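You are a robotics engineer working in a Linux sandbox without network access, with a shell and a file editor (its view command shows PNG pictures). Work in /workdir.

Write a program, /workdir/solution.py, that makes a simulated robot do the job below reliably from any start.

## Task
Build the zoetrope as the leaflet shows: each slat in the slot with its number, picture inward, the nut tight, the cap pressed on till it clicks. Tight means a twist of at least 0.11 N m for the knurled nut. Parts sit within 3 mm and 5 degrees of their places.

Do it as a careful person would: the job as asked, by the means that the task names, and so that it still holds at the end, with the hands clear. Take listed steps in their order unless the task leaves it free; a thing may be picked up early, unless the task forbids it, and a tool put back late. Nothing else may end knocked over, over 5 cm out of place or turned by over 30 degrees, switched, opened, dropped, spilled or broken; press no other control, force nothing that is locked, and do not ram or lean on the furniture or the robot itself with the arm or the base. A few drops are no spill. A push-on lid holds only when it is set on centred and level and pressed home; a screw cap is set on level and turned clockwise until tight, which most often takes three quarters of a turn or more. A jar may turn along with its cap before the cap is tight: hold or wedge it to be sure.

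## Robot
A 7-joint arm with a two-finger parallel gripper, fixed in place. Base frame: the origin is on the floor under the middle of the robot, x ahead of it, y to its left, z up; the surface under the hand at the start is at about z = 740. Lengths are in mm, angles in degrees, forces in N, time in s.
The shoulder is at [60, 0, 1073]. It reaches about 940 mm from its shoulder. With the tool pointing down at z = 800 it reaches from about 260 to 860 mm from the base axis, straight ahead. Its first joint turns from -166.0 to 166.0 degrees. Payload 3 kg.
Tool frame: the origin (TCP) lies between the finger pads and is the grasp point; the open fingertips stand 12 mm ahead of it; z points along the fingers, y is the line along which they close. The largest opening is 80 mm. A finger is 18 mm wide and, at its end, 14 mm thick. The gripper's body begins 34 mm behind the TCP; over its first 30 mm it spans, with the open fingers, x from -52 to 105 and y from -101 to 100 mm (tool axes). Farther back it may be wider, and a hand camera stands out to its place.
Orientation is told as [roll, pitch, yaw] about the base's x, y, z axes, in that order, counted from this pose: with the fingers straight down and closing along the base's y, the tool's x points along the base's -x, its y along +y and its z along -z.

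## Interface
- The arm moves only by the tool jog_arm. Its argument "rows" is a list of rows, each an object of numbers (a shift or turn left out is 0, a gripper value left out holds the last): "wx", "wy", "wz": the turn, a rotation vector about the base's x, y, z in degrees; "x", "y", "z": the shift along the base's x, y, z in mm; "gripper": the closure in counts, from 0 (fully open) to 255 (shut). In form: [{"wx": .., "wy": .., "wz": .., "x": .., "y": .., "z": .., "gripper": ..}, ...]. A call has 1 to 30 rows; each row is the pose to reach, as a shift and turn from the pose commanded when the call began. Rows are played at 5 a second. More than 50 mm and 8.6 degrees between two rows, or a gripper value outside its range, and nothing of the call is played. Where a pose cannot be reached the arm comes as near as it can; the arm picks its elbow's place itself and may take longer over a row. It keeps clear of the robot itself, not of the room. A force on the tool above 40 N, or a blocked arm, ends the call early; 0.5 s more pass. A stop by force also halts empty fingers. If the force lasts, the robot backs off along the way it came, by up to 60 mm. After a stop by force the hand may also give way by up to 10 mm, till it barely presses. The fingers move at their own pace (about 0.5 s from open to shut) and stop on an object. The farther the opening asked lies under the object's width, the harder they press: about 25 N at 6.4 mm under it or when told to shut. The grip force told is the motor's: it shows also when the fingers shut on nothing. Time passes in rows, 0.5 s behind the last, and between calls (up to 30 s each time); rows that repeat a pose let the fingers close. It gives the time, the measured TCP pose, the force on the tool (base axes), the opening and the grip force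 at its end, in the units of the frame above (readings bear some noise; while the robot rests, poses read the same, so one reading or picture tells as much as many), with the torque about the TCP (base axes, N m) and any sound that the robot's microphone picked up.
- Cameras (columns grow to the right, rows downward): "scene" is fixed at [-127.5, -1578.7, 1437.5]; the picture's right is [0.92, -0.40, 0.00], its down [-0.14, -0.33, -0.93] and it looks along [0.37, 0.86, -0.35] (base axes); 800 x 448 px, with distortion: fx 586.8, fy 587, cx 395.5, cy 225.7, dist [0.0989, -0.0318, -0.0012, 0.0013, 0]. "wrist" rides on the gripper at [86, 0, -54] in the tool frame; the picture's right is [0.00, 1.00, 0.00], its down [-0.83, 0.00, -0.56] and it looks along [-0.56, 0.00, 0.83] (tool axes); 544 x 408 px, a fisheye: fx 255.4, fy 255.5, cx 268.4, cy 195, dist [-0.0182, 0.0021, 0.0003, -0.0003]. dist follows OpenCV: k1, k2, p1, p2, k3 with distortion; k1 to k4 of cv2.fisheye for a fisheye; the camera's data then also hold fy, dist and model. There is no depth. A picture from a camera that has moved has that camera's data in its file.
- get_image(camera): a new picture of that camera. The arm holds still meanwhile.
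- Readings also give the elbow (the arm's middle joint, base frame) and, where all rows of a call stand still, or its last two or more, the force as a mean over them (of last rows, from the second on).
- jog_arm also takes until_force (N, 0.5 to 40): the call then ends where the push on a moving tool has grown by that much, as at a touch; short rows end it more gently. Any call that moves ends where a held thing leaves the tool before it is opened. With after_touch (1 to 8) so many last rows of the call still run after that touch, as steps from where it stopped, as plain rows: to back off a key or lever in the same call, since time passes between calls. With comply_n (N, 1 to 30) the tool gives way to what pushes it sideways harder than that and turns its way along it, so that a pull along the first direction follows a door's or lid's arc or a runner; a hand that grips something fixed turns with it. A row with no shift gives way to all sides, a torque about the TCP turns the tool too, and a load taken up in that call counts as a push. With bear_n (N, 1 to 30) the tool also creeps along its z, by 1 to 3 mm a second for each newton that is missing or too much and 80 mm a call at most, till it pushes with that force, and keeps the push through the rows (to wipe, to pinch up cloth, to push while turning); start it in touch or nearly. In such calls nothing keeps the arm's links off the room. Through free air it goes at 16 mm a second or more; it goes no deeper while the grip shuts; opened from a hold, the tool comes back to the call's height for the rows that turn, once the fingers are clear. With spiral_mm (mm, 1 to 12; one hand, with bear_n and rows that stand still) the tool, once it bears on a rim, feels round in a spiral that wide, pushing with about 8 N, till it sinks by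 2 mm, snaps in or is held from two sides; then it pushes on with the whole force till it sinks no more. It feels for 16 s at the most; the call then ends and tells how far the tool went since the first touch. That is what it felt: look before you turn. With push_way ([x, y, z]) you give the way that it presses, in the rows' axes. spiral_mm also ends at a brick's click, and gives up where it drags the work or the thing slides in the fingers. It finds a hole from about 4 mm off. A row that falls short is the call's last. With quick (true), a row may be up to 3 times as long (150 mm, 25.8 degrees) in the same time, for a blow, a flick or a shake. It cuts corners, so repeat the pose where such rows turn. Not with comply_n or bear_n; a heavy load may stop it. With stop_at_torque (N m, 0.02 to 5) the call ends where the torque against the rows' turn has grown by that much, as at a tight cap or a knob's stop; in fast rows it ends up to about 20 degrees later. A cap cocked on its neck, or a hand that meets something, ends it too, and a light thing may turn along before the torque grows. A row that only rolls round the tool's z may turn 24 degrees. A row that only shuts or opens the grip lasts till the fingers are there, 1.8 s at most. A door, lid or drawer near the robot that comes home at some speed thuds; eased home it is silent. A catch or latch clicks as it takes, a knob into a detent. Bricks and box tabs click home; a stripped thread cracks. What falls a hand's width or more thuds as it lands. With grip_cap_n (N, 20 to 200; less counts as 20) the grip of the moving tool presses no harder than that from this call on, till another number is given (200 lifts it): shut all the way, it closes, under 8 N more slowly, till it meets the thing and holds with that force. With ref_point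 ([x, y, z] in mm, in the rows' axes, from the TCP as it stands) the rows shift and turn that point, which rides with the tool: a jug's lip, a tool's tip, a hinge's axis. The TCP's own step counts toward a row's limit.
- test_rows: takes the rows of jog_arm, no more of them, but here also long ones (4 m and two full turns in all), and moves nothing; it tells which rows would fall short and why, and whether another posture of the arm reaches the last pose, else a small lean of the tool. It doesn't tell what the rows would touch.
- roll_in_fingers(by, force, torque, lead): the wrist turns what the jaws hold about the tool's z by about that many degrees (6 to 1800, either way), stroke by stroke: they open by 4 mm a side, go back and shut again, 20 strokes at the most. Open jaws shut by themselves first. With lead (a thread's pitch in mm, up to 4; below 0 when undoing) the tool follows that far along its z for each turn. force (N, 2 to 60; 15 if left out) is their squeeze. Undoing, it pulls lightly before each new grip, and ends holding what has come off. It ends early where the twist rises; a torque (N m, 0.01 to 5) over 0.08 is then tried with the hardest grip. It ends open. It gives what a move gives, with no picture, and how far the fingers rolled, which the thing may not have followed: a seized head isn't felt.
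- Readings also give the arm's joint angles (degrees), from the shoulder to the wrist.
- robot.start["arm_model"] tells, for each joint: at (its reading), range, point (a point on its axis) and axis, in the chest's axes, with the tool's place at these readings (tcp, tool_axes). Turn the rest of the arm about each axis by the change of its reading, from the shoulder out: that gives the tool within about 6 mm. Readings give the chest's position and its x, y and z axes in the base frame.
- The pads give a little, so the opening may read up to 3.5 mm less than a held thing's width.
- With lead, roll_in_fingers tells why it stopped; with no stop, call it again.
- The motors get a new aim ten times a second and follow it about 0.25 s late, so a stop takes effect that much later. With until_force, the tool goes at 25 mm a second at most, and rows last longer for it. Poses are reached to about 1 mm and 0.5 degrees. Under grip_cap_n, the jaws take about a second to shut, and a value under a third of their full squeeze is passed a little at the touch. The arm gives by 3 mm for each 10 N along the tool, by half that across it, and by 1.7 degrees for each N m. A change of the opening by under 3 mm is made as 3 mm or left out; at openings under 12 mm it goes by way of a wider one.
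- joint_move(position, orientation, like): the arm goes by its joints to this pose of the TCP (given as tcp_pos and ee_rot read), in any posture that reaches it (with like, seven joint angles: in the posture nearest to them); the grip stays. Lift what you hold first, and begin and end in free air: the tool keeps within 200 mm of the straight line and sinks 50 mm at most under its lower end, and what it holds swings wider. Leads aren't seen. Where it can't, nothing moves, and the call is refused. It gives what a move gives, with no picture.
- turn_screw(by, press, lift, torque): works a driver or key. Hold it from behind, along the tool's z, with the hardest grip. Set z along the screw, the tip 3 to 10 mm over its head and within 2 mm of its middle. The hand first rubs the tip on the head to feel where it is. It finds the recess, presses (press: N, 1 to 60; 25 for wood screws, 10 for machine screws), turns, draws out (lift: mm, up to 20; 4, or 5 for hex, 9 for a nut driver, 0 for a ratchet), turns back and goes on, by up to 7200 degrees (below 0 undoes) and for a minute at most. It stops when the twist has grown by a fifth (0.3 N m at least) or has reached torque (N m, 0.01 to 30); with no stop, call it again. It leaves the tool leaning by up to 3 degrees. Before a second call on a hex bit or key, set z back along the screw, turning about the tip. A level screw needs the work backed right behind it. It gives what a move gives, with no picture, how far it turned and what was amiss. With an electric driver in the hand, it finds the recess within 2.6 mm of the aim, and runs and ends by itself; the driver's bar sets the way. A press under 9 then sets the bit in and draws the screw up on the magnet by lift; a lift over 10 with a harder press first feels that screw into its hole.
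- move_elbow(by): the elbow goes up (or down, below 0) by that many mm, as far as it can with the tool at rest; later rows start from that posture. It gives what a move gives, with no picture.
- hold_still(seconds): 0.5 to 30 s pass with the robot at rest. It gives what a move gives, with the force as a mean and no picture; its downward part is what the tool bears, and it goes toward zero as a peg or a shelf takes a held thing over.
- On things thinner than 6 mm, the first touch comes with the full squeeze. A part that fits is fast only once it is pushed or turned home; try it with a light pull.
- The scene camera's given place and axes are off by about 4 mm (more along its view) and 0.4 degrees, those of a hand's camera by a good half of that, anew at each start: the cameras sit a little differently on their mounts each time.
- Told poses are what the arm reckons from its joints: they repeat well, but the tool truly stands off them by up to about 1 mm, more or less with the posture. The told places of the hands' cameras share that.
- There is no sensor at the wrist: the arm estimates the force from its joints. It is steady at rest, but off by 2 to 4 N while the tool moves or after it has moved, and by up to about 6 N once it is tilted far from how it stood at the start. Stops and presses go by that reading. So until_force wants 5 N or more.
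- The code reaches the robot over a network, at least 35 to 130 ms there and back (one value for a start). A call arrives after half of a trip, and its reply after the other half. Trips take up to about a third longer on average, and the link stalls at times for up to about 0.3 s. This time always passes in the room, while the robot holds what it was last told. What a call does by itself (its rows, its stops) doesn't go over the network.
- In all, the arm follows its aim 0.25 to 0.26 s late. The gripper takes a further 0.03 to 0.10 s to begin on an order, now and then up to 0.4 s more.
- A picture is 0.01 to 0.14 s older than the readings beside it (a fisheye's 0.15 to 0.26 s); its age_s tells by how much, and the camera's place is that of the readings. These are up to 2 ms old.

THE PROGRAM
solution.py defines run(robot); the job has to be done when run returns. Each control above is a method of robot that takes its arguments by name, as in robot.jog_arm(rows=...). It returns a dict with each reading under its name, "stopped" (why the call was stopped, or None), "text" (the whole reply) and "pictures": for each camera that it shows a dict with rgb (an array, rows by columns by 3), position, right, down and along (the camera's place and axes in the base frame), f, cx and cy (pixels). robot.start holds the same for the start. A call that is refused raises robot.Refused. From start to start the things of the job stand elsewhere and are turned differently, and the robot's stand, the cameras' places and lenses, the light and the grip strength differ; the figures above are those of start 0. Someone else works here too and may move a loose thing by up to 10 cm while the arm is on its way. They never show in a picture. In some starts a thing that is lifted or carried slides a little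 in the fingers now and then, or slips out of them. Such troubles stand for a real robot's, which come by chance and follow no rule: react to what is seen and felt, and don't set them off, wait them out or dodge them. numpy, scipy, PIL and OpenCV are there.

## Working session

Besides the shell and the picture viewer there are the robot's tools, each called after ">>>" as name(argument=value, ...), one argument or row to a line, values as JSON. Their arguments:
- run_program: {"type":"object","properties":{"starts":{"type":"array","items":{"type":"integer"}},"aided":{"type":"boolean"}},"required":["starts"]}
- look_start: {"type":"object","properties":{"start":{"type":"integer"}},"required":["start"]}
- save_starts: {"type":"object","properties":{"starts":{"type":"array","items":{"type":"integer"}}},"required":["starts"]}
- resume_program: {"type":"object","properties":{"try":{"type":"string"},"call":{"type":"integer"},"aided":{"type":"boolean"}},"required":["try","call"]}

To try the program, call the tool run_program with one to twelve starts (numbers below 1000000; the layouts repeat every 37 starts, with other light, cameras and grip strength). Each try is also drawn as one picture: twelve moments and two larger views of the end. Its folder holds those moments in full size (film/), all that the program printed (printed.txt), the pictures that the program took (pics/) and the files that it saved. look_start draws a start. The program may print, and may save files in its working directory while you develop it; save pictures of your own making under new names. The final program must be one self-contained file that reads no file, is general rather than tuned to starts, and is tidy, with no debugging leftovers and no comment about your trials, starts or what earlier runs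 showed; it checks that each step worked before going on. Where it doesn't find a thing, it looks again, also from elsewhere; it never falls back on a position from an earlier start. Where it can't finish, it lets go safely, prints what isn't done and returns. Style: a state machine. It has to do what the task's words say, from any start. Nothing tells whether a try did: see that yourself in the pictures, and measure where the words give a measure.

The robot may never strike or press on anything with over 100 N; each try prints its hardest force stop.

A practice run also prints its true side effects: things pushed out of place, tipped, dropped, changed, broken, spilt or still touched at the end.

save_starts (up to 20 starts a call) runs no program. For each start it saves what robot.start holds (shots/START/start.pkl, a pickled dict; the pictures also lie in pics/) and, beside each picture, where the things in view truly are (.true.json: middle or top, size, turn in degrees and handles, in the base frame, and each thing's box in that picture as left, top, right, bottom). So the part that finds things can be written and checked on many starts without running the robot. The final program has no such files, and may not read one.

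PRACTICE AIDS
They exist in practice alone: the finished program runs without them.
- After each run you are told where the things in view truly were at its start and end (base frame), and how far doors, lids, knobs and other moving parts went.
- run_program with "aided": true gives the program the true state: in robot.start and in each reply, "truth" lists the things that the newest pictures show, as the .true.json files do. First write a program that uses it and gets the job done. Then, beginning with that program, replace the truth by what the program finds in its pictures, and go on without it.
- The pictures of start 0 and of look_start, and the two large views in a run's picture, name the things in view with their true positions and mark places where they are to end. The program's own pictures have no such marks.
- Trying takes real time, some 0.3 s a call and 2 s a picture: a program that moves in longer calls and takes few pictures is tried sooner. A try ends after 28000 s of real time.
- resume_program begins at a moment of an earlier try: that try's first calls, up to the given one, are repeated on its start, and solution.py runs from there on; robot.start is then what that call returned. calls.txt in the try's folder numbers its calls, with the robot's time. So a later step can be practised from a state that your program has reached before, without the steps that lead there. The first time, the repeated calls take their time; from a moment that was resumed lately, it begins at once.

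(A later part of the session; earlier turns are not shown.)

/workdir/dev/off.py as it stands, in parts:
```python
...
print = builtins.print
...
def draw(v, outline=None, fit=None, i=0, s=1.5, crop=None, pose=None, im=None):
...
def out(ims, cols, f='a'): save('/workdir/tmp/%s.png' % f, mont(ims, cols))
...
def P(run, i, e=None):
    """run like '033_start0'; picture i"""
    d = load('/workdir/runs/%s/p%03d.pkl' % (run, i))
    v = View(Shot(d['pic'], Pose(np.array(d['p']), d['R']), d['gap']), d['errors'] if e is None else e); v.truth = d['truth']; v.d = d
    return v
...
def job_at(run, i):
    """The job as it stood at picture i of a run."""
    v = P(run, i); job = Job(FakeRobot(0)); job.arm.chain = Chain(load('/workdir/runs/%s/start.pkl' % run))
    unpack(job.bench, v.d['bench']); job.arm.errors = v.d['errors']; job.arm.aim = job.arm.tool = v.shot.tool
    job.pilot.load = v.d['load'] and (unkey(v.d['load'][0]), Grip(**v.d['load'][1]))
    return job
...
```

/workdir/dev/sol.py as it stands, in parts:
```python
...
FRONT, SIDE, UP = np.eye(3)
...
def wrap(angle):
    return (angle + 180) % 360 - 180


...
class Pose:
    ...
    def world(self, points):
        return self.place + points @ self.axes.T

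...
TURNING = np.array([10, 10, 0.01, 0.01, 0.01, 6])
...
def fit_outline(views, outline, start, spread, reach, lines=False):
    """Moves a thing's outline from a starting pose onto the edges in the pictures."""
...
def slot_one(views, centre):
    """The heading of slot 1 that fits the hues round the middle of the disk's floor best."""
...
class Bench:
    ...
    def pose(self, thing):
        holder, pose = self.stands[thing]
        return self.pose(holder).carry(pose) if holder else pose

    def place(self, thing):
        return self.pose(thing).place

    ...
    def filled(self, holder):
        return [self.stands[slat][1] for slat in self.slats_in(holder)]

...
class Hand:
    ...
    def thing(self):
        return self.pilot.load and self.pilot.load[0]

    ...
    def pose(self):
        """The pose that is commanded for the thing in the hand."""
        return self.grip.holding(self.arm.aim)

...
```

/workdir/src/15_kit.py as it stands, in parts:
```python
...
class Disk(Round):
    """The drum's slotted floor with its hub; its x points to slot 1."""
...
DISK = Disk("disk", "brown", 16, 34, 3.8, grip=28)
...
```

```bash
cd /workdir; cat dev/rec.py dev/off.py dev/lg.sh dev/t9.py dev/t10.py
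```

```text
# ---- dev only
import pickle, time, traceback, builtins, os
np.set_printoptions(precision=1, suppress=True, linewidth=220)
_log = open('log.txt', 'a')
def print(*a, **k):
    builtins.print(*a, **k, file=_log, flush=True)
class Rec:
    count = 0; truth = []; calls = 0; own = 0; budget = 1300; job = None
class OutOfBudget(BaseException): pass
class Proxy:
    """Counts calls, logs stops and sounds."""
    def __init__(self, robot): self._r = robot; self.start = robot.start; self.Refused = robot.Refused
    def __getattr__(self, name):
        def call(**k):
            Rec.calls += 1; Rec.own += 1
            if Rec.own > Rec.budget: raise OutOfBudget()
            try: o = getattr(self._r, name)(**k)
            except self._r.Refused as e:
                print('   ! refused', Rec.calls, name, str(e)[:200], {a: np.round(b).tolist() for a, b in k.items() if a != 'rows'}); raise
            text = o.get('text', '')
            heard = [l for l in text.split('\n') if 'heard' in l]
            if heard or (o.get('stopped') and ('until_force' not in k or 'left' in o['stopped'])) or 'hold nothing' in text or 'out of reach' in text:
                print('   !', Rec.calls, name, 't=%.0f' % o['t'], o['tcp_pos'], o['finger_gap'], (o.get('stopped') or '')[:150], [h[-80:] for h in heard], 'reach' * ('out of reach' in text))
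            return o
        return call
THINGS = (*ORDER, FOOT, LEAFLET, *RACKS)
def key(t): return None if t is None else THINGS.index(t)
def unkey(k): return None if k is None else THINGS[k]
def pack(b):
    return dict(table=b.table, wood=b.wood, free_spots=b.free_spots, away=[key(t) for t in b.away], done=[key(t) for t in b.done],
                stands={key(t): (key(h), h.slots.index(p) if h and p in h.slots else (p.place, p.axes)) for t, (h, p) in b.stands.items()})
def unpack(b, d):
    b.table, b.wood, b.free_spots = d['table'], d['wood'], d['free_spots']
    b.away, b.done = {unkey(k) for k in d['away']}, [unkey(k) for k in d['done']]
    b.stands = {unkey(t): (unkey(h), unkey(h).slots[p] if isinstance(p, int) else Pose(*p)) for t, (h, p) in d['stands'].items()}
def _rec_look(self):
    self.settle()
    o = self.robot.get_image(camera="wrist")
    Rec.truth = o.get('truth', [])
    pic = o['pictures']['wrist']; job = Rec.job; load = job.pilot.load
    pickle.dump(dict(pic=pic, p=self.tool.place, R=self.tool.axes, gap=self.gap, errors=self.errors, truth=Rec.truth, bench=pack(job.bench), call=Rec.calls,
                     load=load and (key(load[0]), load[1].__dict__)), open('p%03d.pkl' % Rec.count, 'wb'))
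    Rec.count += 1
    if load and Rec.truth:
        thing, grip = load; pose = grip.holding(self.tool); mid = pose.world(thing.box[0, 5] / 2 * UP)
        t = min(tr(thing.name.split()[0]), key=lambda t: np.linalg.norm(t['centre'] - mid), default=None)
        if t:
            off = (t['centre'] - mid) @ self.tool.axes
            if abs(off).max() > 2.2 or t.get('tilt', 0) > 1: print('   HAND', thing.name, 'p', Rec.count - 1, 'off', off, 'tilt', t.get('tilt'), 'gap', self.gap)
    return View(Shot(pic, self.tool, self.gap), self.errors)
Arm.look = _rec_look
def tr(name):
    return [t for t in Rec.truth if name in t['name']]
def dump_state(job):
    load = job.pilot.load
    pickle.dump(dict(bench=pack(job.bench), errors=job.arm.errors, thing=key(job.thing), load=load and (key(load[0]), load[1].__dict__), lost_at=job.lost_at,
                     aim=(job.arm.aim.place, job.arm.aim.axes), dragged=[job.dragged[r] for r in RACKS]), open('state_%04d.pkl' % Rec.calls, 'wb'))
def resume(robot, run, call):
    d = pickle.load(open('/workdir/runs/%s/state_%04d.pkl' % (run, call), 'rb'))
    first = pickle.load(open('/workdir/runs/%s/start.pkl' % run, 'rb'))
    p = Proxy(robot); p.start = {**first, **{k: v for k, v in robot.start.items() if k != 'arm_model'}}
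    job = Rec.job = Job(p); unpack(job.bench, d['bench']); job.arm.errors = d['errors']; job.thing = unkey(d['thing']); job.lost_at = d['lost_at']
    job.pilot.load = d['load'] and (unkey(d['load'][0]), Grip(**d['load'][1])); job.arm.aim = Pose(*d['aim']); job.dragged = dict(zip(RACKS, d['dragged']))
    Rec.calls = call; pickle.dump(first, open('start.pkl', 'wb'))
    return job
def fresh(robot):
    pickle.dump({k: v for k, v in robot.start.items() if k not in ('pictures', 'truth')}, open('start.pkl', 'wb'))
    Rec.job = Job(Proxy(robot))
    return Rec.job
_step = Job.step
def step(self, state):
    dump_state(self)
    if state in (State.RECOVER, State.SEARCH, State.GIVE_UP): print('  TROUBLE', self.trouble)
    if state is not State.CHOOSE: print('%s %s t=%.0f p=%d c=%d' % (state.name, self.thing and self.thing.name, self.arm.reply['t'], Rec.count, Rec.calls))
    t0 = time.process_time()
    r = _step(self, state)
    if time.process_time() - t0 > 6: print('   slow', state.name, round(time.process_time() - t0))
    return r
Job.step = step
_sink = Hand.sink
def sink(self, mouth, depth, force):
    r = _sink(self, mouth, depth, force)
    if r != depth: print('   sink %.1f of %.1f' % (r, depth), mouth.place, self.arm.reply['wrist_force'])
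    return r
Hand.sink = sink
_ml = Job.measure_leans
def ml(self):
    r = _ml(self); print('   leans', r[0], 'p', Rec.count); return r
Job.measure_leans = ml
_take = Hand.take
def take(self, thing, pose, grip):
    if grip.axes[2, 2] > -0.999 or grip.cost > 15: print('   grip', thing.name, 'tilt %.0f cost %.0f' % (180 - grip.tilt, grip.cost), grip.true)
    return _take(self, thing, pose, grip)
Hand.take = take
_gu = Job.give_up
def gu(self):
    # dev: go on past a slat that is lost, to see more of the job
    if self.thing in SLATS and self.thing not in self.bench.done and not self.hand.thing and self.count('skip') < 4:
        print('   SKIP', self.thing.name, [(t['centre'], t['yaw'], t['tilt']) for t in tr('slat') if t.get('tilt', 0) > 5])
        self.bench.done.append(self.thing); self.bench.away.add(self.thing); return State.CHOOSE
    return _gu(self)
Job.give_up = gu
def guarded(f):
    try: f()
    except OutOfBudget: print('OUT OF BUDGET')
    except Exception: print(traceback.format_exc())
    print('END calls', Rec.calls, 'done', len(Rec.job.bench.done))
def run(robot):
    guarded(fresh(robot).run)
import sys, os, builtins; sys.path.insert(0,'/workdir/dev')
os.chdir('/workdir/tmp')
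exec(open('/workdir/dev/sol.py').read() + open('/workdir/dev/rec.py').read().split('def _rec_look')[0])
print = builtins.print
from vu import load, save, mont, plane
import glob
np.set_printoptions(precision=2, suppress=True, linewidth=170)
def S(f):
    d = load(f); return Shot(d['pic'], Pose(np.array(d['p']), d['R']), d['gap'])
def draw(v, outline=None, fit=None, i=0, s=1.5, crop=None, pose=None, im=None):
    if im is None: im = cv2.resize(v.shot.picture['rgb'], None, fx=s, fy=s, interpolation=cv2.INTER_CUBIC)
    if outline is None: return im
    pose = pose or fit.pose
    pts, _, shows = outline(pose.local(v.origin))
    Q = (v.pixels(pose.world(pts)) + .5) * s - .5
    for p, a, g in zip(Q, fit.seen[i] if fit else shows, fit.met[i] if fit else shows):
        if a: cv2.circle(im, tuple(p.round().astype(int)), 1, (0, 255, 0) if g else (0, 0, 255), -1)
    if crop:
        c = Q.mean(0).astype(int); im = np.pad(im, ((crop, crop), (crop, crop), (0, 0)))[max(c[1], 0):c[1] + 2 * crop, max(c[0], 0):c[0] + 2 * crop]
    return im
def out(ims, cols, f='a'): save('/workdir/tmp/%s.png' % f, mont(ims, cols))
T = load('/workdir/data/T.pkl')
def true(s, n):
    k = [k for k in T[s] if n in k]
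    return T[s][k[0]] if k else []
def surv(s):
    f = '/workdir/data/%d/cal.pkl' % s
    e, t = load(f) if os.path.exists(f) else (np.zeros(9), 740.0)
    return [View(S(f), e) for f in ['/workdir/data/%d/s%d.pkl' % (s, k) for k in range(11)] if os.path.exists(f)], t
def P(run, i, e=None):
    """run like '033_start0'; picture i"""
    d = load('/workdir/runs/%s/p%03d.pkl' % (run, i))
    v = View(Shot(d['pic'], Pose(np.array(d['p']), d['R']), d['gap']), d['errors'] if e is None else e); v.truth = d['truth']; v.d = d
    return v
class FakeRobot:
    def __init__(self, s): self.start = load('/workdir/shots/%d/start.pkl' % (s % 37))
def job_at(run, i):
    """The job as it stood at picture i of a run."""
    v = P(run, i); job = Job(FakeRobot(0)); job.arm.chain = Chain(load('/workdir/runs/%s/start.pkl' % run))
    unpack(job.bench, v.d['bench']); job.arm.errors = v.d['errors']; job.arm.aim = job.arm.tool = v.shot.tool
    job.pilot.load = v.d['load'] and (unkey(v.d['load'][0]), Grip(**v.d['load'][1]))
    return job
def layout(s):
    job = Job(FakeRobot(s)); unpack(job.bench, load('/workdir/data/%d/bench2.pkl' % s)); return job
#!/bin/bash
# short view of a run's logs
for d in /workdir/runs/$1_start${2:-*}; do echo "== $(basename $d)"; grep -v '^FETCH\|^SEAT_SLAT\|^THREAD\|^TIGHTEN\|^PRESS\|^SURVEY\|^STRAIGHTEN\|slow SURVEY\|heard: snap\|rose to the torque\|sink 1[78]\.. of 24\|sink [678]\.. of 12\|^RECOVER\|^SEAT_HOOP\|^INSPECT\|   grip ' $d/log.txt | sed 's/; the commanded pose is now the measured one//' | uniq | cut -c1-${3:-170}; done
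from off import *
for s in map(int, sys.argv[1:]) if len(sys.argv)>1 else range(37):
    vs, t = surv(s); t0 = time.time()
    job = Job(FakeRobot(s)); b = job.bench; b.table = t
    d = np.array(true(s,'disk')[0]['centre']); b.enter(DISK, upright(at(d, t))); b.wood = wood_tone(vs, b.pose(DISK)); b.enter(FOOT, upright(at(true(s,'foot')[0]['centre'], t)))
    ok = job.scout.find_disk(vs, d, 30)
    try: job.scout.chart(vs)
    except Setback as e: print(s, e, len(vs)); continue
    pickle.dump(pack(b), open('/workdir/data/%d/bench2.pkl' % s, 'wb'))
    err = {p.name: round(min([apart(b.place(p), x['centre']) for x in true(s, p.name)], default=-1), 1) if b.knows(p) else None for p in STACK}
    sl = max(min(apart(b.place(q), x['centre']) for q in SLATS) for x in true(s, 'slat'))
    print(s, ok, list(err.values()), 'slats %.1f' % sl, [q.number for q in b.slats_in(RACKS[0])], len(b.free_spots), '%.1f' % (time.time() - t0), flush=True)
from off import *
for s in map(int, sys.argv[1:]) if len(sys.argv)>1 else range(37):
    if not os.path.exists('/workdir/data/%d/bench2.pkl' % s): continue
    job = layout(s); b, pl = job.bench, job.planner; t0 = time.time(); line = '%d' % s
    def tell(t, g): return ' %s[l%.0f c%.0f%s]' % (t.name, 180 - g.tilt, g.cost, '' if g.true else ' regrip') if g.cost > 14 else ''
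    def shift(t):
        r = pl.rack_shift(t, job.dragged)
        if r is None: return ' %s NOSHIFT' % t.name
        by, slat, g = r; rack = b.holder(slat); job.dragged[rack] += by; b.enter(rack, b.pose(rack).shifted(by))
        return ' %s shift%.0f by s%d' % (t.name, np.linalg.norm(by), slat.number)
    def move(t):
        g = pl.grip(t)
        if g is None: return ' %s NOGRIP' % t.name
        local = b.pose(t).relate(g); b.away.add(t); job.arm.aim = g; d = pl.free_spot(t, local)
        if d is None: b.away.discard(t); return ' %s NOSPOT' % t.name
        b.enter(t, upright(at(local.holding(d).place, b.table))); return ' %s moved%.0f' % (t.name, apart(d.place, g.place))
    for t in ORDER:
        for later in {DISK: (COLLAR, NUT, CAP), SLATS[0]: SLATS[1:]}.get(t, ()):
            if not pl.is_handy(later):
                if later in SLATS or pl.grip(later) is None: line += shift(later)
                if later not in SLATS and not pl.is_handy(later): line += move(later)
        g = pl.grip(t)
        if g is None: line += shift(t); g = pl.grip(t)
        if g is None: line += ' %s NONE' % t.name; b.mount(t); continue
        line += tell(t, g)
        if not g.true: line += move(t); g = pl.grip(t)
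        if t in SLATS and not pl.true_grip(t, accept=partial(pl.fits_home, t)):
            turns = np.array([by for by in range(-165, 166, 15) if by]); gains = pl.easy_slats(b.pose(DISK).facing + turns) - abs(turns) / 200
            w = pl.drum_turn([turns[i] for i in np.argsort(-gains) if gains[i] > 0]); line += ' turn%s@%d' % (w and w[0], t.number)
            if w: b.enter(DISK, b.pose(DISK).spun(w[0]))
        if t in STACK:
            local = b.pose(t).relate(g); h = pl.over_spindle(t, local)
            if h is None: line += ' %s NOHOVER' % t.name
        b.mount(t)
        if t is DISK: b.enter(DISK, upright(b.place(DISK), local.holding(h).facing))
    print(line, '%.0fs' % (time.time() - t0), flush=True)
```

```bash
cd /workdir; dev/lg.sh 039 '' 200 | head -230
```

```text
== 039_start1
   slow CHOOSE 10
SET_DOWN nut t=216 p=29 c=133
   slow CHOOSE 9
   slow FETCH 10
SHIFT_RACK slat 7 t=549 p=41 c=248
   ! refused 441 joint_move it found no way there; nothing moved {'position': [459.0, 468.0, 1019.0], 'orientation': [0.0, 38.0, 135.0], 'like': [60.0, 20.0, 0.0, 102.0, -38.0, 74.0, -59.0]}
  TROUBLE joint_move was refused: it found no way there; nothing moved
   ! refused 444 joint_move it found no way there; nothing moved {'position': [459.0, 468.0, 1043.0], 'orientation': [0.0, 38.0, 135.0], 'like': [60.0, 19.0, 0.0, 100.0, -38.0, 76.0, -60.0]}
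  TROUBLE joint_move was refused: it found no way there; nothing moved
SET_DOWN slat 7 t=823 p=61 c=446
   ! refused 447 joint_move it found no way there; nothing moved {'position': [459.0, 468.0, 1067.0], 'orientation': [0.0, 38.0, 135.0], 'like': [60.0, 17.0, 0.0, 99.0, -37.0, 79.0, -62.0]}
  TROUBLE joint_move was refused: it found no way there; nothing moved
   ! refused 450 joint_move it found no way there; nothing moved {'position': [459.0, 468.0, 1091.0], 'orientation': [0.0, 38.0, 135.0], 'like': [60.0, 16.0, 0.0, 97.0, -37.0, 81.0, -64.0]}
  TROUBLE joint_move was refused: it found no way there; nothing moved
   ! 452 jog_arm t=830 [213.3, 820.7, 1090.9] 4.9  [] reach
SET_DOWN slat 7 t=830 p=61 c=452
   ! refused 453 joint_move it found no way there; nothing moved {'position': [459.0, 468.0, 1091.0], 'orientation': [0.0, 38.0, 135.0], 'like': [60.0, 16.0, 0.0, 97.0, -37.0, 81.0, -64.0]}
  TROUBLE joint_move was refused: it found no way there; nothing moved
   ! 455 jog_arm t=833 [212.8, 818.6, 1098.1] 4.9  [] reach
   ! refused 456 joint_move it found no way there; nothing moved {'position': [459.0, 468.0, 1098.0], 'orientation': [0.0, 38.0, 135.0], 'like': [60.0, 16.0, 0.0, 96.0, -37.0, 82.0, -64.0]}
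  TROUBLE joint_move was refused: it found no way there; nothing moved
   ! 458 jog_arm t=837 [212.1, 817.6, 1105.8] 4.9  [] reach
SET_DOWN slat 7 t=837 p=61 c=458
   ! refused 459 joint_move it found no way there; nothing moved {'position': [459.0, 468.0, 1106.0], 'orientation': [0.0, 38.0, 135.0], 'like': [60.0, 16.0, 0.0, 95.0, -37.0, 83.0, -65.0]}
  TROUBLE joint_move was refused: it found no way there; nothing moved
   ! 461 jog_arm t=840 [211.8, 815.6, 1112.7] 4.9  [] reach
   ! refused 462 joint_move it found no way there; nothing moved {'position': [459.0, 468.0, 1113.0], 'orientation': [0.0, 38.0, 135.0], 'like': [61.0, 16.0, 0.0, 95.0, -37.0, 83.0, -65.0]}
  TROUBLE joint_move was refused: it found no way there; nothing moved
   ! 464 jog_arm t=843 [211.0, 813.9, 1119.8] 4.9  [] reach
SET_DOWN slat 7 t=843 p=61 c=464
   ! refused 465 joint_move it found no way there; nothing moved {'position': [459.0, 468.0, 1120.0], 'orientation': [0.0, 38.0, 135.0], 'like': [61.0, 16.0, 0.0, 94.0, -37.0, 84.0, -66.0]}
  TROUBLE joint_move was refused: it found no way there; nothing moved
   ! 467 jog_arm t=847 [211.3, 812.4, 1127.3] 4.9  [] reach
   ! refused 468 joint_move it found no way there; nothing moved {'position': [459.0, 468.0, 1127.0], 'orientation': [0.0, 38.0, 135.0], 'like': [61.0, 15.0, 0.0, 93.0, -36.0, 85.0, -66.0]}
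  TROUBLE joint_move was refused: it found no way there; nothing moved
   ! 470 jog_arm t=850 [210.8, 810.2, 1134.2] 4.9  [] reach
SET_DOWN slat 7 t=850 p=61 c=470
   ! refused 471 joint_move it found no way there; nothing moved {'position': [459.0, 468.0, 1134.0], 'orientation': [0.0, 38.0, 135.0], 'like': [61.0, 15.0, 0.0, 92.0, -36.0, 86.0, -67.0]}
  TROUBLE joint_move was refused: it found no way there; nothing moved
   ! 473 jog_arm t=853 [210.4, 808.5, 1140.7] 4.9  [] reach
   ! refused 474 joint_move it found no way there; nothing moved {'position': [459.0, 468.0, 1141.0], 'orientation': [0.0, 38.0, 135.0], 'like': [61.0, 15.0, 0.0, 92.0, -36.0, 86.0, -67.0]}
  TROUBLE joint_move was refused: it found no way there; nothing moved
   ! 476 jog_arm t=857 [209.1, 806.2, 1147.4] 4.9  [] reach
SET_DOWN slat 7 t=857 p=61 c=476
   ! refused 477 joint_move it found no way there; nothing moved {'position': [459.0, 468.0, 1147.0], 'orientation': [0.0, 38.0, 135.0], 'like': [61.0, 15.0, 0.0, 91.0, -36.0, 87.0, -68.0]}
  TROUBLE joint_move was refused: it found no way there; nothing moved
   ! 479 jog_arm t=860 [208.8, 804.4, 1154.3] 4.9  [] reach
   ! refused 480 joint_move it found no way there; nothing moved {'position': [459.0, 468.0, 1154.0], 'orientation': [0.0, 38.0, 135.0], 'like': [61.0, 15.0, -0.0, 90.0, -36.0, 88.0, -68.0]}
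  TROUBLE joint_move was refused: it found no way there; nothing moved
   ! 482 jog_arm t=863 [207.7, 802.6, 1160.6] 4.9  [] reach
SET_DOWN slat 7 t=863 p=61 c=482
   ! refused 483 joint_move it found no way there; nothing moved {'position': [459.0, 468.0, 1161.0], 'orientation': [0.0, 38.0, 135.0], 'like': [61.0, 15.0, -0.0, 89.0, -36.0, 89.0, -69.0]}
  TROUBLE joint_move was refused: it found no way there; nothing moved
   ! 485 jog_arm t=866 [206.8, 801.6, 1163.1] 4.9  [] reach
   ! refused 486 joint_move it found no way there; nothing moved {'position': [459.0, 468.0, 1163.0], 'orientation': [0.0, 38.0, 135.0], 'like': [61.0, 15.0, -0.0, 89.0, -36.0, 89.0, -69.0]}
  TROUBLE joint_move was refused: it found no way there; nothing moved
   ! 488 jog_arm t=870 [207.8, 799.3, 1169.9] 4.9  [] reach
SET_DOWN slat 7 t=870 p=61 c=488
   ! refused 489 joint_move it found no way there; nothing moved {'position': [459.0, 468.0, 1170.0], 'orientation': [0.0, 38.0, 135.0], 'like': [61.0, 15.0, -0.0, 88.0, -36.0, 90.0, -69.0]}
  TROUBLE joint_move was refused: it found no way there; nothing moved
   ! 491 jog_arm t=873 [206.8, 798.6, 1173.0] 4.9  [] reach
   ! refused 492 joint_move it found no way there; nothing moved {'position': [459.0, 468.0, 1173.0], 'orientation': [0.0, 38.0, 135.0], 'like': [61.0, 15.0, -0.0, 88.0, -36.0, 90.0, -69.0]}
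  TROUBLE joint_move was refused: it found no way there; nothing moved
   ! 494 jog_arm t=876 [207.5, 797.4, 1175.6] 4.9  [] reach
SET_DOWN slat 7 t=876 p=61 c=494
   ! refused 495 joint_move it found no way there; nothing moved {'position': [459.0, 468.0, 1176.0], 'orientation': [0.0, 38.0, 135.0], 'like': [61.0, 15.0, -0.0, 87.0, -36.0, 90.0, -70.0]}
  TROUBLE joint_move was refused: it found no way there; nothing moved
   ! 497 jog_arm t=880 [206.4, 795.9, 1183.5] 4.9  [] reach
  TROUBLE joint_move was refused: it found no way there; nothing moved
GIVE_UP slat 7 t=880 p=61 c=497
   ! refused 498 joint_move it found no way there; nothing moved {'position': [459.0, 468.0, 1184.0], 'orientation': [0.0, 38.0, 135.0], 'like': [61.0, 15.0, -0.0, 86.0, -36.0, 91.0, -70.0]}
   ! 499 jog_arm t=881 [206.6, 795.8, 1183.4] 18.8  ['heard: thud, thud'] 
Stopped, as joint_move was refused: it found no way there; nothing moved. Not done: slat 7, slat 8, slat 9, slat 10, slat 11, slat 12, hoop
END calls 500 done 12
== 039_start10
   ! 92 jog_arm t=130 [-36.6, 661.3, 796.2] 0.0 stopped in row 1: the held thing left the tool [] 
  TROUBLE a move ended early: stopped in row 1: the held thing left the tool
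SEARCH column t=135 p=23 c=95
  TROUBLE the disk is not where it was
SEARCH disk t=226 p=33 c=154
   sink 0.5 of 24.0 [295.5 403.4 877.4] [-0.4, -0.2, -0.3]
   sink -0.4 of 24.0 [300.  403.4 877.4] [-0.9, -1.1, 0.0]
   sink -0.1 of 24.0 [296.7 403.4 877.4] [-1.7, 0.1, 0.6]
   sink 0.1 of 24.0 [294.3 403.4 877.4] [0.5, -0.4, 1.3]
   sink 0.4 of 24.0 [295.5 404.6 877.4] [0.4, -0.7, 1.7]
   sink 0.9 of 12.0 [295.1 403.2 877.4] [-0.1, -1.2, 0.4]
   sink 0.0 of 12.0 [299.6 403.2 877.4] [-0.4, -0.9, 0.2]
   sink 0.8 of 12.0 [296.3 403.2 877.4] [-0.4, -0.8, 0.1]
   ! 446 joint_move t=775 [420.4, 351.3, 1050.6] 0.0 the held thing left the tool ['heard: thud'] 
  TROUBLE a swing ended early: the held thing left the tool
SEARCH slat 6 t=780 p=64 c=449
  TROUBLE the slat 6 is not to be found
GIVE_UP slat 6 t=814 p=70 c=470
   SKIP slat 6 [([417.0, 481.0, 742.0], -159.0, 90)]
   leans [ 0.2  0.2  0.5  4.2  4.   nan  0.2  0.2 -0.2 -0.5 -0.8 -1.6] p 90
  TROUBLE the slat 6 is not where it was
SEARCH slat 6 t=1043 p=90 c=641
  TROUBLE the slat 6 is not to be found
GIVE_UP slat 6 t=1078 p=96 c=661
   SKIP slat 6 [([417.0, 481.0, 742.0], -159.0, 90)]
   leans [ 0.2  0.5  0.5  4.2  4.   nan  0.3  0.2  0.  -0.5 -0.8 -1.5] p 98
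  TROUBLE the slat 6 is not where it was
SEARCH slat 6 t=1091 p=98 c=668
  TROUBLE the slat 6 is not to be found
GIVE_UP slat 6 t=1126 p=104 c=688
   SKIP slat 6 [([417.0, 481.0, 742.0], -159.0, 90)]
   leans [ 0.2  0.2  0.2  4.   4.2  nan  0.2  0.  -0.2 -0.8 -0.8 -1.6] p 106
  TROUBLE the slat 6 is not where it was
SEARCH slat 6 t=1139 p=106 c=695
  TROUBLE the slat 6 is not to be found
GIVE_UP slat 6 t=1175 p=112 c=715
Stopped, as the slat 6 is not to be found. Not done: slat 6, hoop
END calls 717 done 17
== 039_start11
   sink 25.4 of 45.5 [458.7 260.2 876.1] [0.1, -0.1, -1.4]
   sink 24.9 of 45.5 [463.2 260.2 876.1] [-3.5, -2.8, 1.5]
   sink 25.4 of 45.5 [459.9 260.2 876.1] [-1.6, -2.0, -0.1]
   sink 25.3 of 45.5 [457.5 260.2 876.1] [0.5, -0.1, -0.8]
   sink 25.1 of 45.5 [458.7 261.4 876.1] [3.8, -1.8, 1.2]
SHIFT_RACK slat 12 t=507 p=40 c=244
   sink 2.4 of 5.5 [369.9 263.7 821.8] [0.4, -2.0, -1.0]
   sink -2.0 of 5.5 [365.4 263.9 821.8] [0.7, 1.0, -0.3]
   sink 2.4 of 5.5 [369.9 263.7 821.8] [1.0, -0.6, 0.5]
   sink 2.6 of 5.5 [419.1 340.1 821.8] [0.3, -2.1, -1.0]
   sink -1.9 of 5.5 [417.1 344.1 821.8] [-1.3, -2.1, 1.2]
  TROUBLE the disk is not where it was
SEARCH disk t=966 p=77 c=589
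   HAND slat 12 p 77 off [-0.3 -0.6 -0.2] tilt 45 gap 5.0
   HAND slat 12 p 78 off [-1.   0.5 -0.3] tilt 45 gap 5.0
   HAND slat 12 p 79 off [-0.8 -0.5  0.7] tilt 45 gap 5.0
   sink 1.9 of 5.5 [530.9 211.2 821.8] [-1.8, -3.0, -1.8]
   sink -2.0 of 5.5 [534.6 208.6 821.8] [-0.4, -2.0, -0.3]
   sink 1.9 of 5.5 [529.9 209.7 821.8] [-0.3, -0.3, -3.3]
   sink -2.2 of 5.5 [531.9 212.6 821.8] [-1.6, -3.1, 0.7]
   sink 2.0 of 5.5 [530.9 211.2 821.8] [0.1, -2.4, -1.8]
   leans [ 0.   3.2  3.4 -4.2 -0.5  2.8  0.5 -4.2 -0.2 -4.5 -4.5 -4.8] p 84
   leans [-0.7 -0.8 -4.3 -0.2 -0.5 -0.5 -0.2 -0.5 -0.4 -0.2  3.  -0.8] p 86
   leans [-0.5 -0.8 -0.3 -0.2 -0.2 -0.5  0.  -0.2 -0.2 -0.2  3.2 -0.8] p 88
   leans [-0.5 -0.8 -0.3 -0.4 -0.5 -0.8 -0.2 -0.2 -0.2 -0.5 -4.8 -0.8] p 90
   leans [-0.8 -0.8 -0.3 -0.2 -0.5 -0.8 -0.2 -0.8 -0.4 -0.2 -1.  -0.8] p 92
   leans [-1.8 -0.8 -0.3 -0.5 -0.8 -0.8 -0.2 -3.2 -1.8 -2.1 -3.7 -2.5] p 97
final [-1.5  0.5  0. ] 0.48707866302741737 0.9248826291079812 [-1.8 -0.8 -0.3 -0.5 -0.8 -0.8 -0.2 -3.2 -1.8 -2.1 -3.7 -2.5]
END calls 779 done 19
== 039_start14
   slow CHOOSE 10
SET_DOWN nut t=206 p=29 c=133
   slow CHOOSE 10
   slow FETCH 12
   ! 530 jog_arm t=908 [239.7, 716.0, 857.3] 0.0 stopped in row 3: the held thing left the tool [] 
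  TROUBLE a move ended early: stopped in row 3: the held thing left the tool
SEARCH slat 11 t=913 p=72 c=533
   leans [-0.1  3.8  3.8  3.5 -0.5 -0.2 -0.5 -0.2 -0.5 -0.5 -0.8 -0.6] p 83
   leans [-0.2 -0.5  3.5  3.5 -0.2 -0.2 -0.5 -0.2 -0.5 -0.2 -0.2 -0.5] p 85
   leans [-0.2 -0.5  3.8 -1.5 -0.2 -0.2 -0.5 -0.2 -0.5 -0.2 -0.5 -0.4] p 87
   leans [-0.1 -0.2 -0.5 -0.2 -0.2 -0.2 -0.4  0.  -0.5 -0.2 -0.2 -0.6] p 89
   leans [-1.1 -0.5 -0.5 -0.8 -0.5 -0.2 -0.5 -0.2 -0.2 -2.5 -2.  -0.4] p 94
final [-0.  -0.9  0.3] 0.3773653522736426 0.8518518518518519 [-1.1 -0.5 -0.5 -0.8 -0.5 -0.2 -0.5 -0.2 -0.2 -2.5 -2.  -0.4]
END calls 701 done 19
== 039_start16
SET_DOWN nut t=191 p=29 c=131
   ! 242 jog_arm t=504 [375.2, -70.2, 883.6] 16.9 stopped in row 2: the force on the tool passed its limit at 42 N (the readings are from after the stop) [] 
  TROUBLE the cap does not click
  TROUBLE the disk is not where it was
SEARCH disk t=512 p=41 c=250
   ! 251 jog_arm t=513 [374.4, -70.2, 969.8] 16.6  ['heard: pop'] 
   HAND slat 8 p 69 off [ 2.7  0.5 -0. ] tilt 0 gap 5.0
   sink -1.5 of 5.5 [286.9 -93.9 822.1] [-1.4, 0.0, 0.1]
   sink -1.9 of 5.5 [282.5 -95.1 822.1] [-1.0, -0.6, 0.8]
   sink -1.2 of 5.5 [286.4 -92.2 822.1] [-1.2, -1.1, 1.7]
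   sink -1.5 of 5.5 [287.3 -95.6 822.1] [-1.5, 0.2, 1.7]
   sink -1.2 of 5.5 [288.3 -93.5 822.1] [-0.9, -0.9, 0.2]
   sink -1.1 of 5.5 [285.4 -94.3 822.1] [-0.2, -0.7, 0.9]
   sink -1.3 of 5.5 [285.9 -90.4 822.1] [-1.3, -1.0, 2.2]
   sink -1.1 of 5.5 [287.8 -97.4 822.1] [-0.6, -0.2, 0.4]
   sink -2.4 of 5.5 [289.8 -93.1 822.1] [-2.9, -1.9, 1.3]
   sink -1.1 of 5.5 [284.  -94.7 822.1] [0.0, -0.8, 1.3]
  TROUBLE the slat 8 does not go in
   HAND slat 8 p 70 off [10.7 -0.   3.2] tilt 2 gap 5.0
   HAND slat 8 p 71 off [11.5  0.1  3.7] tilt 2 gap 5.0
   sink -1.0 of 5.5 [287.1 -93.1 822.1] [-0.4, -0.3, 0.8]
   sink -2.1 of 5.5 [282.7 -94.2 822.1] [-0.8, -1.1, 1.9]
   sink -1.3 of 5.5 [286.6 -91.3 822.1] [-1.7, -0.3, 1.2]
   sink -0.7 of 5.5 [287.6 -94.8 822.1] [-0.9, -1.5, 0.6]
   sink -0.8 of 5.5 [288.6 -92.7 822.1] [-2.2, -1.4, 1.1]
   sink -0.6 of 5.5 [285.6 -93.4 822.1] [-0.8, 0.2, 0.2]
   sink -0.8 of 5.5 [286.2 -89.6 822.1] [-2.1, -1.0, 1.4]
   sink -0.1 of 5.5 [288.  -96.5 822.1] [-1.8, -0.2, 0.1]
   sink -2.4 of 5.5 [290.  -92.3 822.1] [-1.8, -1.0, 0.8]
   sink -0.4 of 5.5 [284.2 -93.8 822.1] [0.6, -0.8, 0.3]
  TROUBLE the slat 8 does not go in
SET_DOWN slat 8 t=924 p=72 c=568
   HAND slat 8 p 72 off [17.2 -0.1  5.2] tilt 5 gap 5.0
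   HAND slat 8 p 73 off [35.6  0.3 -7.1] tilt 35 gap 5.0
  TROUBLE the slat 8 is not where it was
SEARCH slat 8 t=952 p=75 c=589
  TROUBLE the slat 8 is not to be found
GIVE_UP slat 8 t=986 p=81 c=610
   SKIP slat 8 [([614.0, 89.0, 764.0], -2.0, 93), ([614.0, 5.0, 761.0], 173.0, 90)]
  TROUBLE the slat 9 is not where it was
SEARCH slat 9 t=997 p=82 c=615
  TROUBLE the slat 9 is not to be found
GIVE_UP slat 9 t=1035 p=88 c=636
   SKIP slat 9 [([614.0, 89.0, 764.0], -2.0, 93), ([614.0, 5.0, 761.0], 173.0, 90)]
   leans [ 4.  -3.8  4.1  4.2  0.5  0.5  4.2  nan  nan  0.  -0.5 -1.5] p 99
  TROUBLE the slat 8 is not where it was
SEARCH slat 8 t=1159 p=99 c=728
  TROUBLE the slat 8 is not to be found
GIVE_UP slat 8 t=1193 p=105 c=748
   SKIP slat 8 [([614.0, 89.0, 764.0], -2.0, 93), ([614.0, 5.0, 761.0], 173.0, 90)]
   leans [ 4.2 -3.8  4.1  4.2  0.8  0.8  4.5  nan  nan  0.  -0.5 -1.5] p 107
  TROUBLE the slat 8 is not where it was
SEARCH slat 8 t=1206 p=107 c=755
  TROUBLE the slat 8 is not to be found
GIVE_UP slat 8 t=1240 p=113 c=775
Stopped, as the slat 8 is not to be found. Not done: slat 8, hoop
END calls 777 done 17
== 039_start2
   sink 1.5 of 24.0 [480.   49.9 876.4] [0.4, 2.2, -1.2]
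   sink 0.6 of 24.0 [484.5  49.9 876.4] [-0.7, -1.3, 2.6]
   sink 1.1 of 24.0 [481.2  49.9 876.4] [-0.2, -1.6, 0.6]
   sink 9.1 of 24.0 [478.8  49.9 876.4] [0.5, 0.0, 1.4]
   sink 1.4 of 12.0 [480.3  49.9 876.4] [-1.3, 1.8, 0.8]
   sink -0.3 of 12.0 [480.3  54.4 876.4] [-0.9, -0.5, 1.6]
   leans [ 4.   3.8  3.8  3.9  3.8  3.7 -0.2  0.   0.2 -0.2 -0.2 -0.5] p 78
   leans [-0.5 -4.2  3.8 -4.  -0.2 -0.2 -0.5  0.   0.2 -0.4 -0.5 -0.8] p 80
   leans [-0.5  0.  -0.2 -0.2 -0.2 -0.2 -0.2  0.   0.2 -0.4 -0.5 -0.8] p 82
   leans [-1.  -1.  -2.4 -2.4 -0.2 -0.2 -0.5 -0.2  0.1 -2.2 -0.5 -1. ] p 87
final [0.6 0.9 0.4] 0.3087864036962699 0.8909952606635071 [-1.  -1.  -2.4 -2.4 -0.2 -0.2 -0.5 -0.2  0.1 -2.2 -0.5 -1. ]
END calls 684 done 19
```

```bash
cd /workdir; for s in 25 3 36 5 6 8; do dev/lg.sh 039 $s 170; done; grep -n "" runs/039_start16/log.txt | sed -n 8,30p; sed -n 236,252p runs/039_start16/calls.txt | cut -c1-260
```

```text
== 039_start25
   HAND slat 6 p 57 off [-1.  -0.5 -2.4] tilt 0 gap 4.9
  TROUBLE the disk is not where it was
SEARCH disk t=838 p=70 c=495
   HAND slat 10 p 70 off [-0.7 -0.1 -1.5] tilt 22 gap 4.9
   HAND slat 10 p 71 off [-0.6 -0.  -1.7] tilt 21 gap 4.9
   HAND slat 10 p 72 off [-0.   0.1 -1.3] tilt 22 gap 4.9
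   leans [ 4.5  4.5  0.5  4.4  0.5  4.5 -3.5  0.5  0.2 -0.2 -0.1  1.2] p 83
   leans [ 4.2  0.2  0.2  0.1  0.6  0.2  0.5  0.  -0.2 -0.2 -0.2  0. ] p 85
   leans [ 4.   0.2  0.2  0.2  0.5  0.2  0.7  0.2  0.   0.  -0.2 -0.5] p 87
   leans [ 0.   0.2  0.2  0.2  0.5  0.2  0.5  0.2  0.  -0.2 -0.1 -0.5] p 89
   leans [ 0.   0.   0.2  0.2  0.5  0.2  0.2  0.  -0.2 -0.2 -0.2 -0.5] p 94
final [ 0.7 -0.2  0.3] 0.4744036278319201 0.8767772511848341 [ 0.   0.   0.2  0.2  0.5  0.2  0.2  0.  -0.2 -0.2 -0.2 -0.5]
END calls 690 done 19
== 039_start3
SET_DOWN collar t=202 p=29 c=135
   leans [ 3.8  3.5  3.5  3.5  3.5  3.8 -0.7 -0.5 -0.5 -0.5  3.2 -0.6] p 79
   leans [ 3.6 -0.5 -0.8 -4.2 -0.5 -4.1 -0.7 -0.8 -0.8 -0.5 -0.8 -0.6] p 81
   leans [-4.2 -0.5 -0.5 -0.2 -0.2  0.  -0.4 -0.5 -0.2 -0.5 -1.  -0.5] p 83
   leans [ 0.  -0.5 -0.5 -0.5 -0.5 -0.1 -0.5 -0.5 -0.5 -0.5 -1.  -0.6] p 85
   leans [-0.1 -1.7 -2.2 -2.5 -1.5 -0.1 -0.5 -0.8 -0.5 -0.8 -1.  -0.6] p 90
final [-1.7  0.6  0.2] 0.39380904402497274 0.9140271493212669 [-0.1 -1.7 -2.2 -2.5 -1.5 -0.1 -0.5 -0.8 -0.5 -0.8 -1.  -0.6]
END calls 709 done 19
== 039_start36
SET_DOWN nut t=196 p=29 c=133
   slow SET_DOWN 10
   leans [ 4.  -3.8  4.   4.1  4.1  0.2  0.2  0.   3.8 -0.4 -0.1 -0.2] p 79
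   leans [ 0.   0.2  0.   0.2  0.   0.2  0.2  0.2  0.  -0.2 -0.2 -0.2] p 81
   leans [-1.2 -1.8 -1.  -0.4  0.   0.2 -0.2  0.  -0.5 -0.4 -0.2 -2.2] p 86
final [-1.6 -0.7  0.4] 0.1154070019339292 0.897196261682243 [-1.2 -1.8 -1.  -0.4  0.   0.2 -0.2  0.  -0.5 -0.4 -0.2 -2.2]
END calls 660 done 19
== 039_start5
SET_DOWN nut t=197 p=29 c=134
   leans [ 4.   4.   4.2  4.   4.   4.   0.   0.  -0.2  0.  -0.2 -0.2] p 79
   leans [-0.1 -3.7 -0.2  0.   0.   0.   0.  -0.2  0.   0.  -0.5 -0.4] p 81
   leans [ 0.   2.2  0.   0.   0.  -0.2  0.  -0.2 -0.2  0.  -0.5 -0.3] p 83
   leans [ 0.   0.  -0.2 -0.2  0.  -0.1 -0.2 -0.5 -0.2  0.  -0.8 -0.4] p 85
   leans [-0.1  0.   0.  -0.2 -0.2 -0.7 -1.1 -1.2 -1.8 -0.2 -0.8 -0.4] p 90
final [0.7 0.1 0.6] 0.40201416804001533 0.8815165876777251 [-0.1  0.   0.  -0.2 -0.2 -0.7 -1.1 -1.2 -1.8 -0.2 -0.8 -0.4]
END calls 690 done 19
== 039_start6
SET_DOWN nut t=195 p=29 c=132
  TROUBLE the cap is not where it was
SEARCH cap t=480 p=39 c=222
SHIFT_RACK slat 12 t=534 p=45 c=261
   slow SHIFT_RACK 15
SHIFT_RACK slat 12 t=570 p=46 c=276
   slow SHIFT_RACK 41
   HAND slat 12 p 81 off [  0.6  11.9 120.2] tilt 0 gap 4.8
   HAND slat 12 p 82 off [-33.9  11.8  33.3] tilt 0 gap 4.8
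  TROUBLE the disk is not where it was
SEARCH disk t=1029 p=83 c=609
   HAND slat 12 p 83 off [78.3 -7.3 71.9] tilt 4 gap 4.9
   HAND slat 12 p 84 off [79.4 -9.1 62.9] tilt 0 gap 4.9
   HAND slat 12 p 85 off [83.4 -9.4 63. ] tilt 4 gap 4.9
   HAND slat 12 p 86 off [  1.4  11.3 120.2] tilt 0 gap 4.9
   HAND slat 12 p 87 off [-33.1  11.6  33.1] tilt 0 gap 4.9
   sink -0.4 of 5.5 [478.7 413.  822.1] [0.5, 1.4, 0.4]
   sink -3.1 of 5.5 [479.8 417.4 822.1] [-0.3, 0.1, 1.5]
   sink -0.5 of 5.5 [480.4 412.6 822.1] [0.6, 2.0, 2.0]
   leans [ 1.6  4.2  4.   4.2  1.2  4.  -0.1 -3.8  0.2 -1.   3.5 -0.2] p 90
   leans [ 0.1  0.2  0.  -0.2  0.  -4.   0.2  4.2  0.2 -0.2 -4.2 -0.5] p 92
   leans [ 0.1  0.2  0.   0.   0.   0.   0.2 -0.2  0.  -0.5 -4.5 -0.5] p 94
   leans [ 0.1  0.2  0.   0.   0.2  0.   0.2  0.   0.  -0.2 -4.2 -0.2] p 96
   leans [ 0.   0.2  0.   0.   0.2  0.2  0.2  0.   0.  -0.2  0.8 -0.5] p 98
   leans [-1.2 -3.7 -2.2 -0.8  0.2  0.2  0.2 -0.5  0.2 -0.2 -2.8 -0.5] p 103
final [-1.3 -0.   0.4] 0.21046950763465788 0.9107981220657277 [-1.2 -3.7 -2.2 -0.8  0.2  0.2  0.2 -0.5  0.2 -0.2 -2.8 -0.5]
END calls 791 done 19
== 039_start8
  TROUBLE the disk is not where it was
SEARCH disk t=689 p=58 c=387
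   ! 390 jog_arm t=694 [376.0, 417.5, 974.7] 5.1 stopped in row 2: the force on the tool passed its limit at 40 N (the readings are from after the stop) [] 
   leans [ 0.  -3.8  4.2  0.5  4.2  0.  -0.1  3.8 -0.5 -0.5 -0.8 -0.1] p 82
   leans [ 0.   0.2 -0.2  0.  -0.2 -0.1 -0.1  4.  -0.2 -0.5 -0.8 -0.1] p 84
   leans [ 0.   0.2 -0.5  0.  -0.5 -0.1 -0.2  4.  -0.5 -0.8 -0.8 -0.1] p 86
   leans [ 0.   0.2 -0.2  0.  -0.5 -0.1 -0.1 -0.2 -0.2 -0.5 -0.8 -0.2] p 88
   HAND hoop p 89 off [-5.3 -1.  -0.8] tilt 1 gap 15.0
   HAND hoop p 90 off [ 1.6  0.  -3. ] tilt 1 gap 15.0
   leans [ 0.1  0.2 -2.8  0.2 -0.5 -0.2 -0.5 -1.  -1.  -0.8 -0.8 -0.2] p 93
final [ 1.8 -0.1  0.5] 0.31149947763155056 0.8075117370892019 [ 0.1  0.2 -2.8  0.2 -0.5 -0.2 -0.5 -1.  -1.  -0.8 -0.8 -0.2]
END calls 677 done 19
8:   grip nut tilt 0 cost 66 False
9:SET_DOWN nut t=191 p=29 c=131
10:FETCH disk t=202 p=29 c=137
11:THREAD disk t=219 p=30 c=149
12:FETCH collar t=242 p=32 c=161
13:   grip collar tilt 16 cost 31 True
14:THREAD collar t=257 p=33 c=171
15:FETCH nut t=277 p=35 c=183
16:THREAD nut t=292 p=36 c=193
17:   sink 18.8 of 24.0 [374.9 -70.7 876.4] [-0.4, -0.8, -0.8]
18:TIGHTEN nut t=305 p=37 c=200
19:   ! 203 roll_in_fingers t=454 [374.9, -70.3, 865.5] 40.7 the twist at the wrist rose to the torque asked for [] 
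20:FETCH cap t=463 p=38 c=212
21:THREAD cap t=478 p=39 c=222
22:   ! 229 jog_arm t=489 [375.2, -70.2, 883.9] 16.6 stopped in row 13: the force on the tool changed by as much as was asked; the commanded pose now lies on the row's line, as far along as the tool got ['heard: snap'] 
23:   sink 8.6 of 12.0 [374.9 -70.1 876.4] [3.8, -1.4, -6.9]
24:PRESS cap t=489 p=40 c=229
25:   ! 242 jog_arm t=504 [375.2, -70.2, 883.6] 16.9 stopped in row 2: the force on the tool passed its limit at 42 N (the readings are from after the stop); the commanded pose is now the measured one [] 
26:  TROUBLE the cap does not click
27:RECOVER cap t=505 p=40 c=243
28:THREAD cap t=508 p=40 c=245
29:  TROUBLE the disk is not where it was
30:SEARCH disk t=512 p=41 c=250
236 497.1 s jog_arm
237 498.3 s jog_arm
238 499.5 s jog_arm
239 500.6 s jog_arm
240 501.8 s jog_arm
241 503.0 s jog_arm
242 503.9 s jog_arm
243 505.1 s jog_arm
244 507.1 s hold_still
245 508.4 s jog_arm
246 509.2 s jog_arm
247 510.0 s joint_move
248 510.8 s jog_arm
249 511.8 s hold_still
250 512.0 s get_image
251 513.3 s jog_arm
252 514.5 s joint_move
```

```bash
cd /workdir/dev; cat > t13.py <<'E'
from off import *
ims=[]
for run,i in (('039_start10',32),('039_start11',76),('039_start25',69),('039_start6',82),('039_start8',57),('039_start16',40)):
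    job=job_at(run,i); v=P(run,i); b=job.bench
    o=partial(DISK.outline,filled=b.filled(DISK))
    fit=fit_outline([v],o,b.pose(DISK),TURNING,7,True)
    print(run,i,job.hand.thing and job.hand.thing.name, fit.seen.sum(),fit.met.sum(),fit.pose.place-b.place(DISK),wrap(fit.pose.facing-b.pose(DISK).facing), wrap(slot_one([v],b.pose(DISK).world(Disk.FLOOR*UP))-b.pose(DISK).facing))
    ims.append(draw(v,o,fit,s=1.1))
out(ims,3)
E
python3 t13.py
```

```text
039_start10 32 None 109 13 [ 4.83 -3.44 -0.  ] -2.867365625240751 -84.22202018989879
039_start11 76 slat 12 0 0 [0. 0. 0.] 0.0 -0.9258805675551685
039_start25 69 slat 10 0 0 [0. 0. 0.] 0.0 -28.7720167812561
039_start6 82 slat 12 0 0 [0. 0. 0.] 0.0 0.6134511186411942
039_start8 57 slat 6 75 71 [-0.17 -0.12 -0.  ] -0.20890856598154528 16.920791262275714
039_start16 40 cap 113 19 [-1.73 -0.02 -0.  ] 0.09678875364085116 5.125023368740045
```

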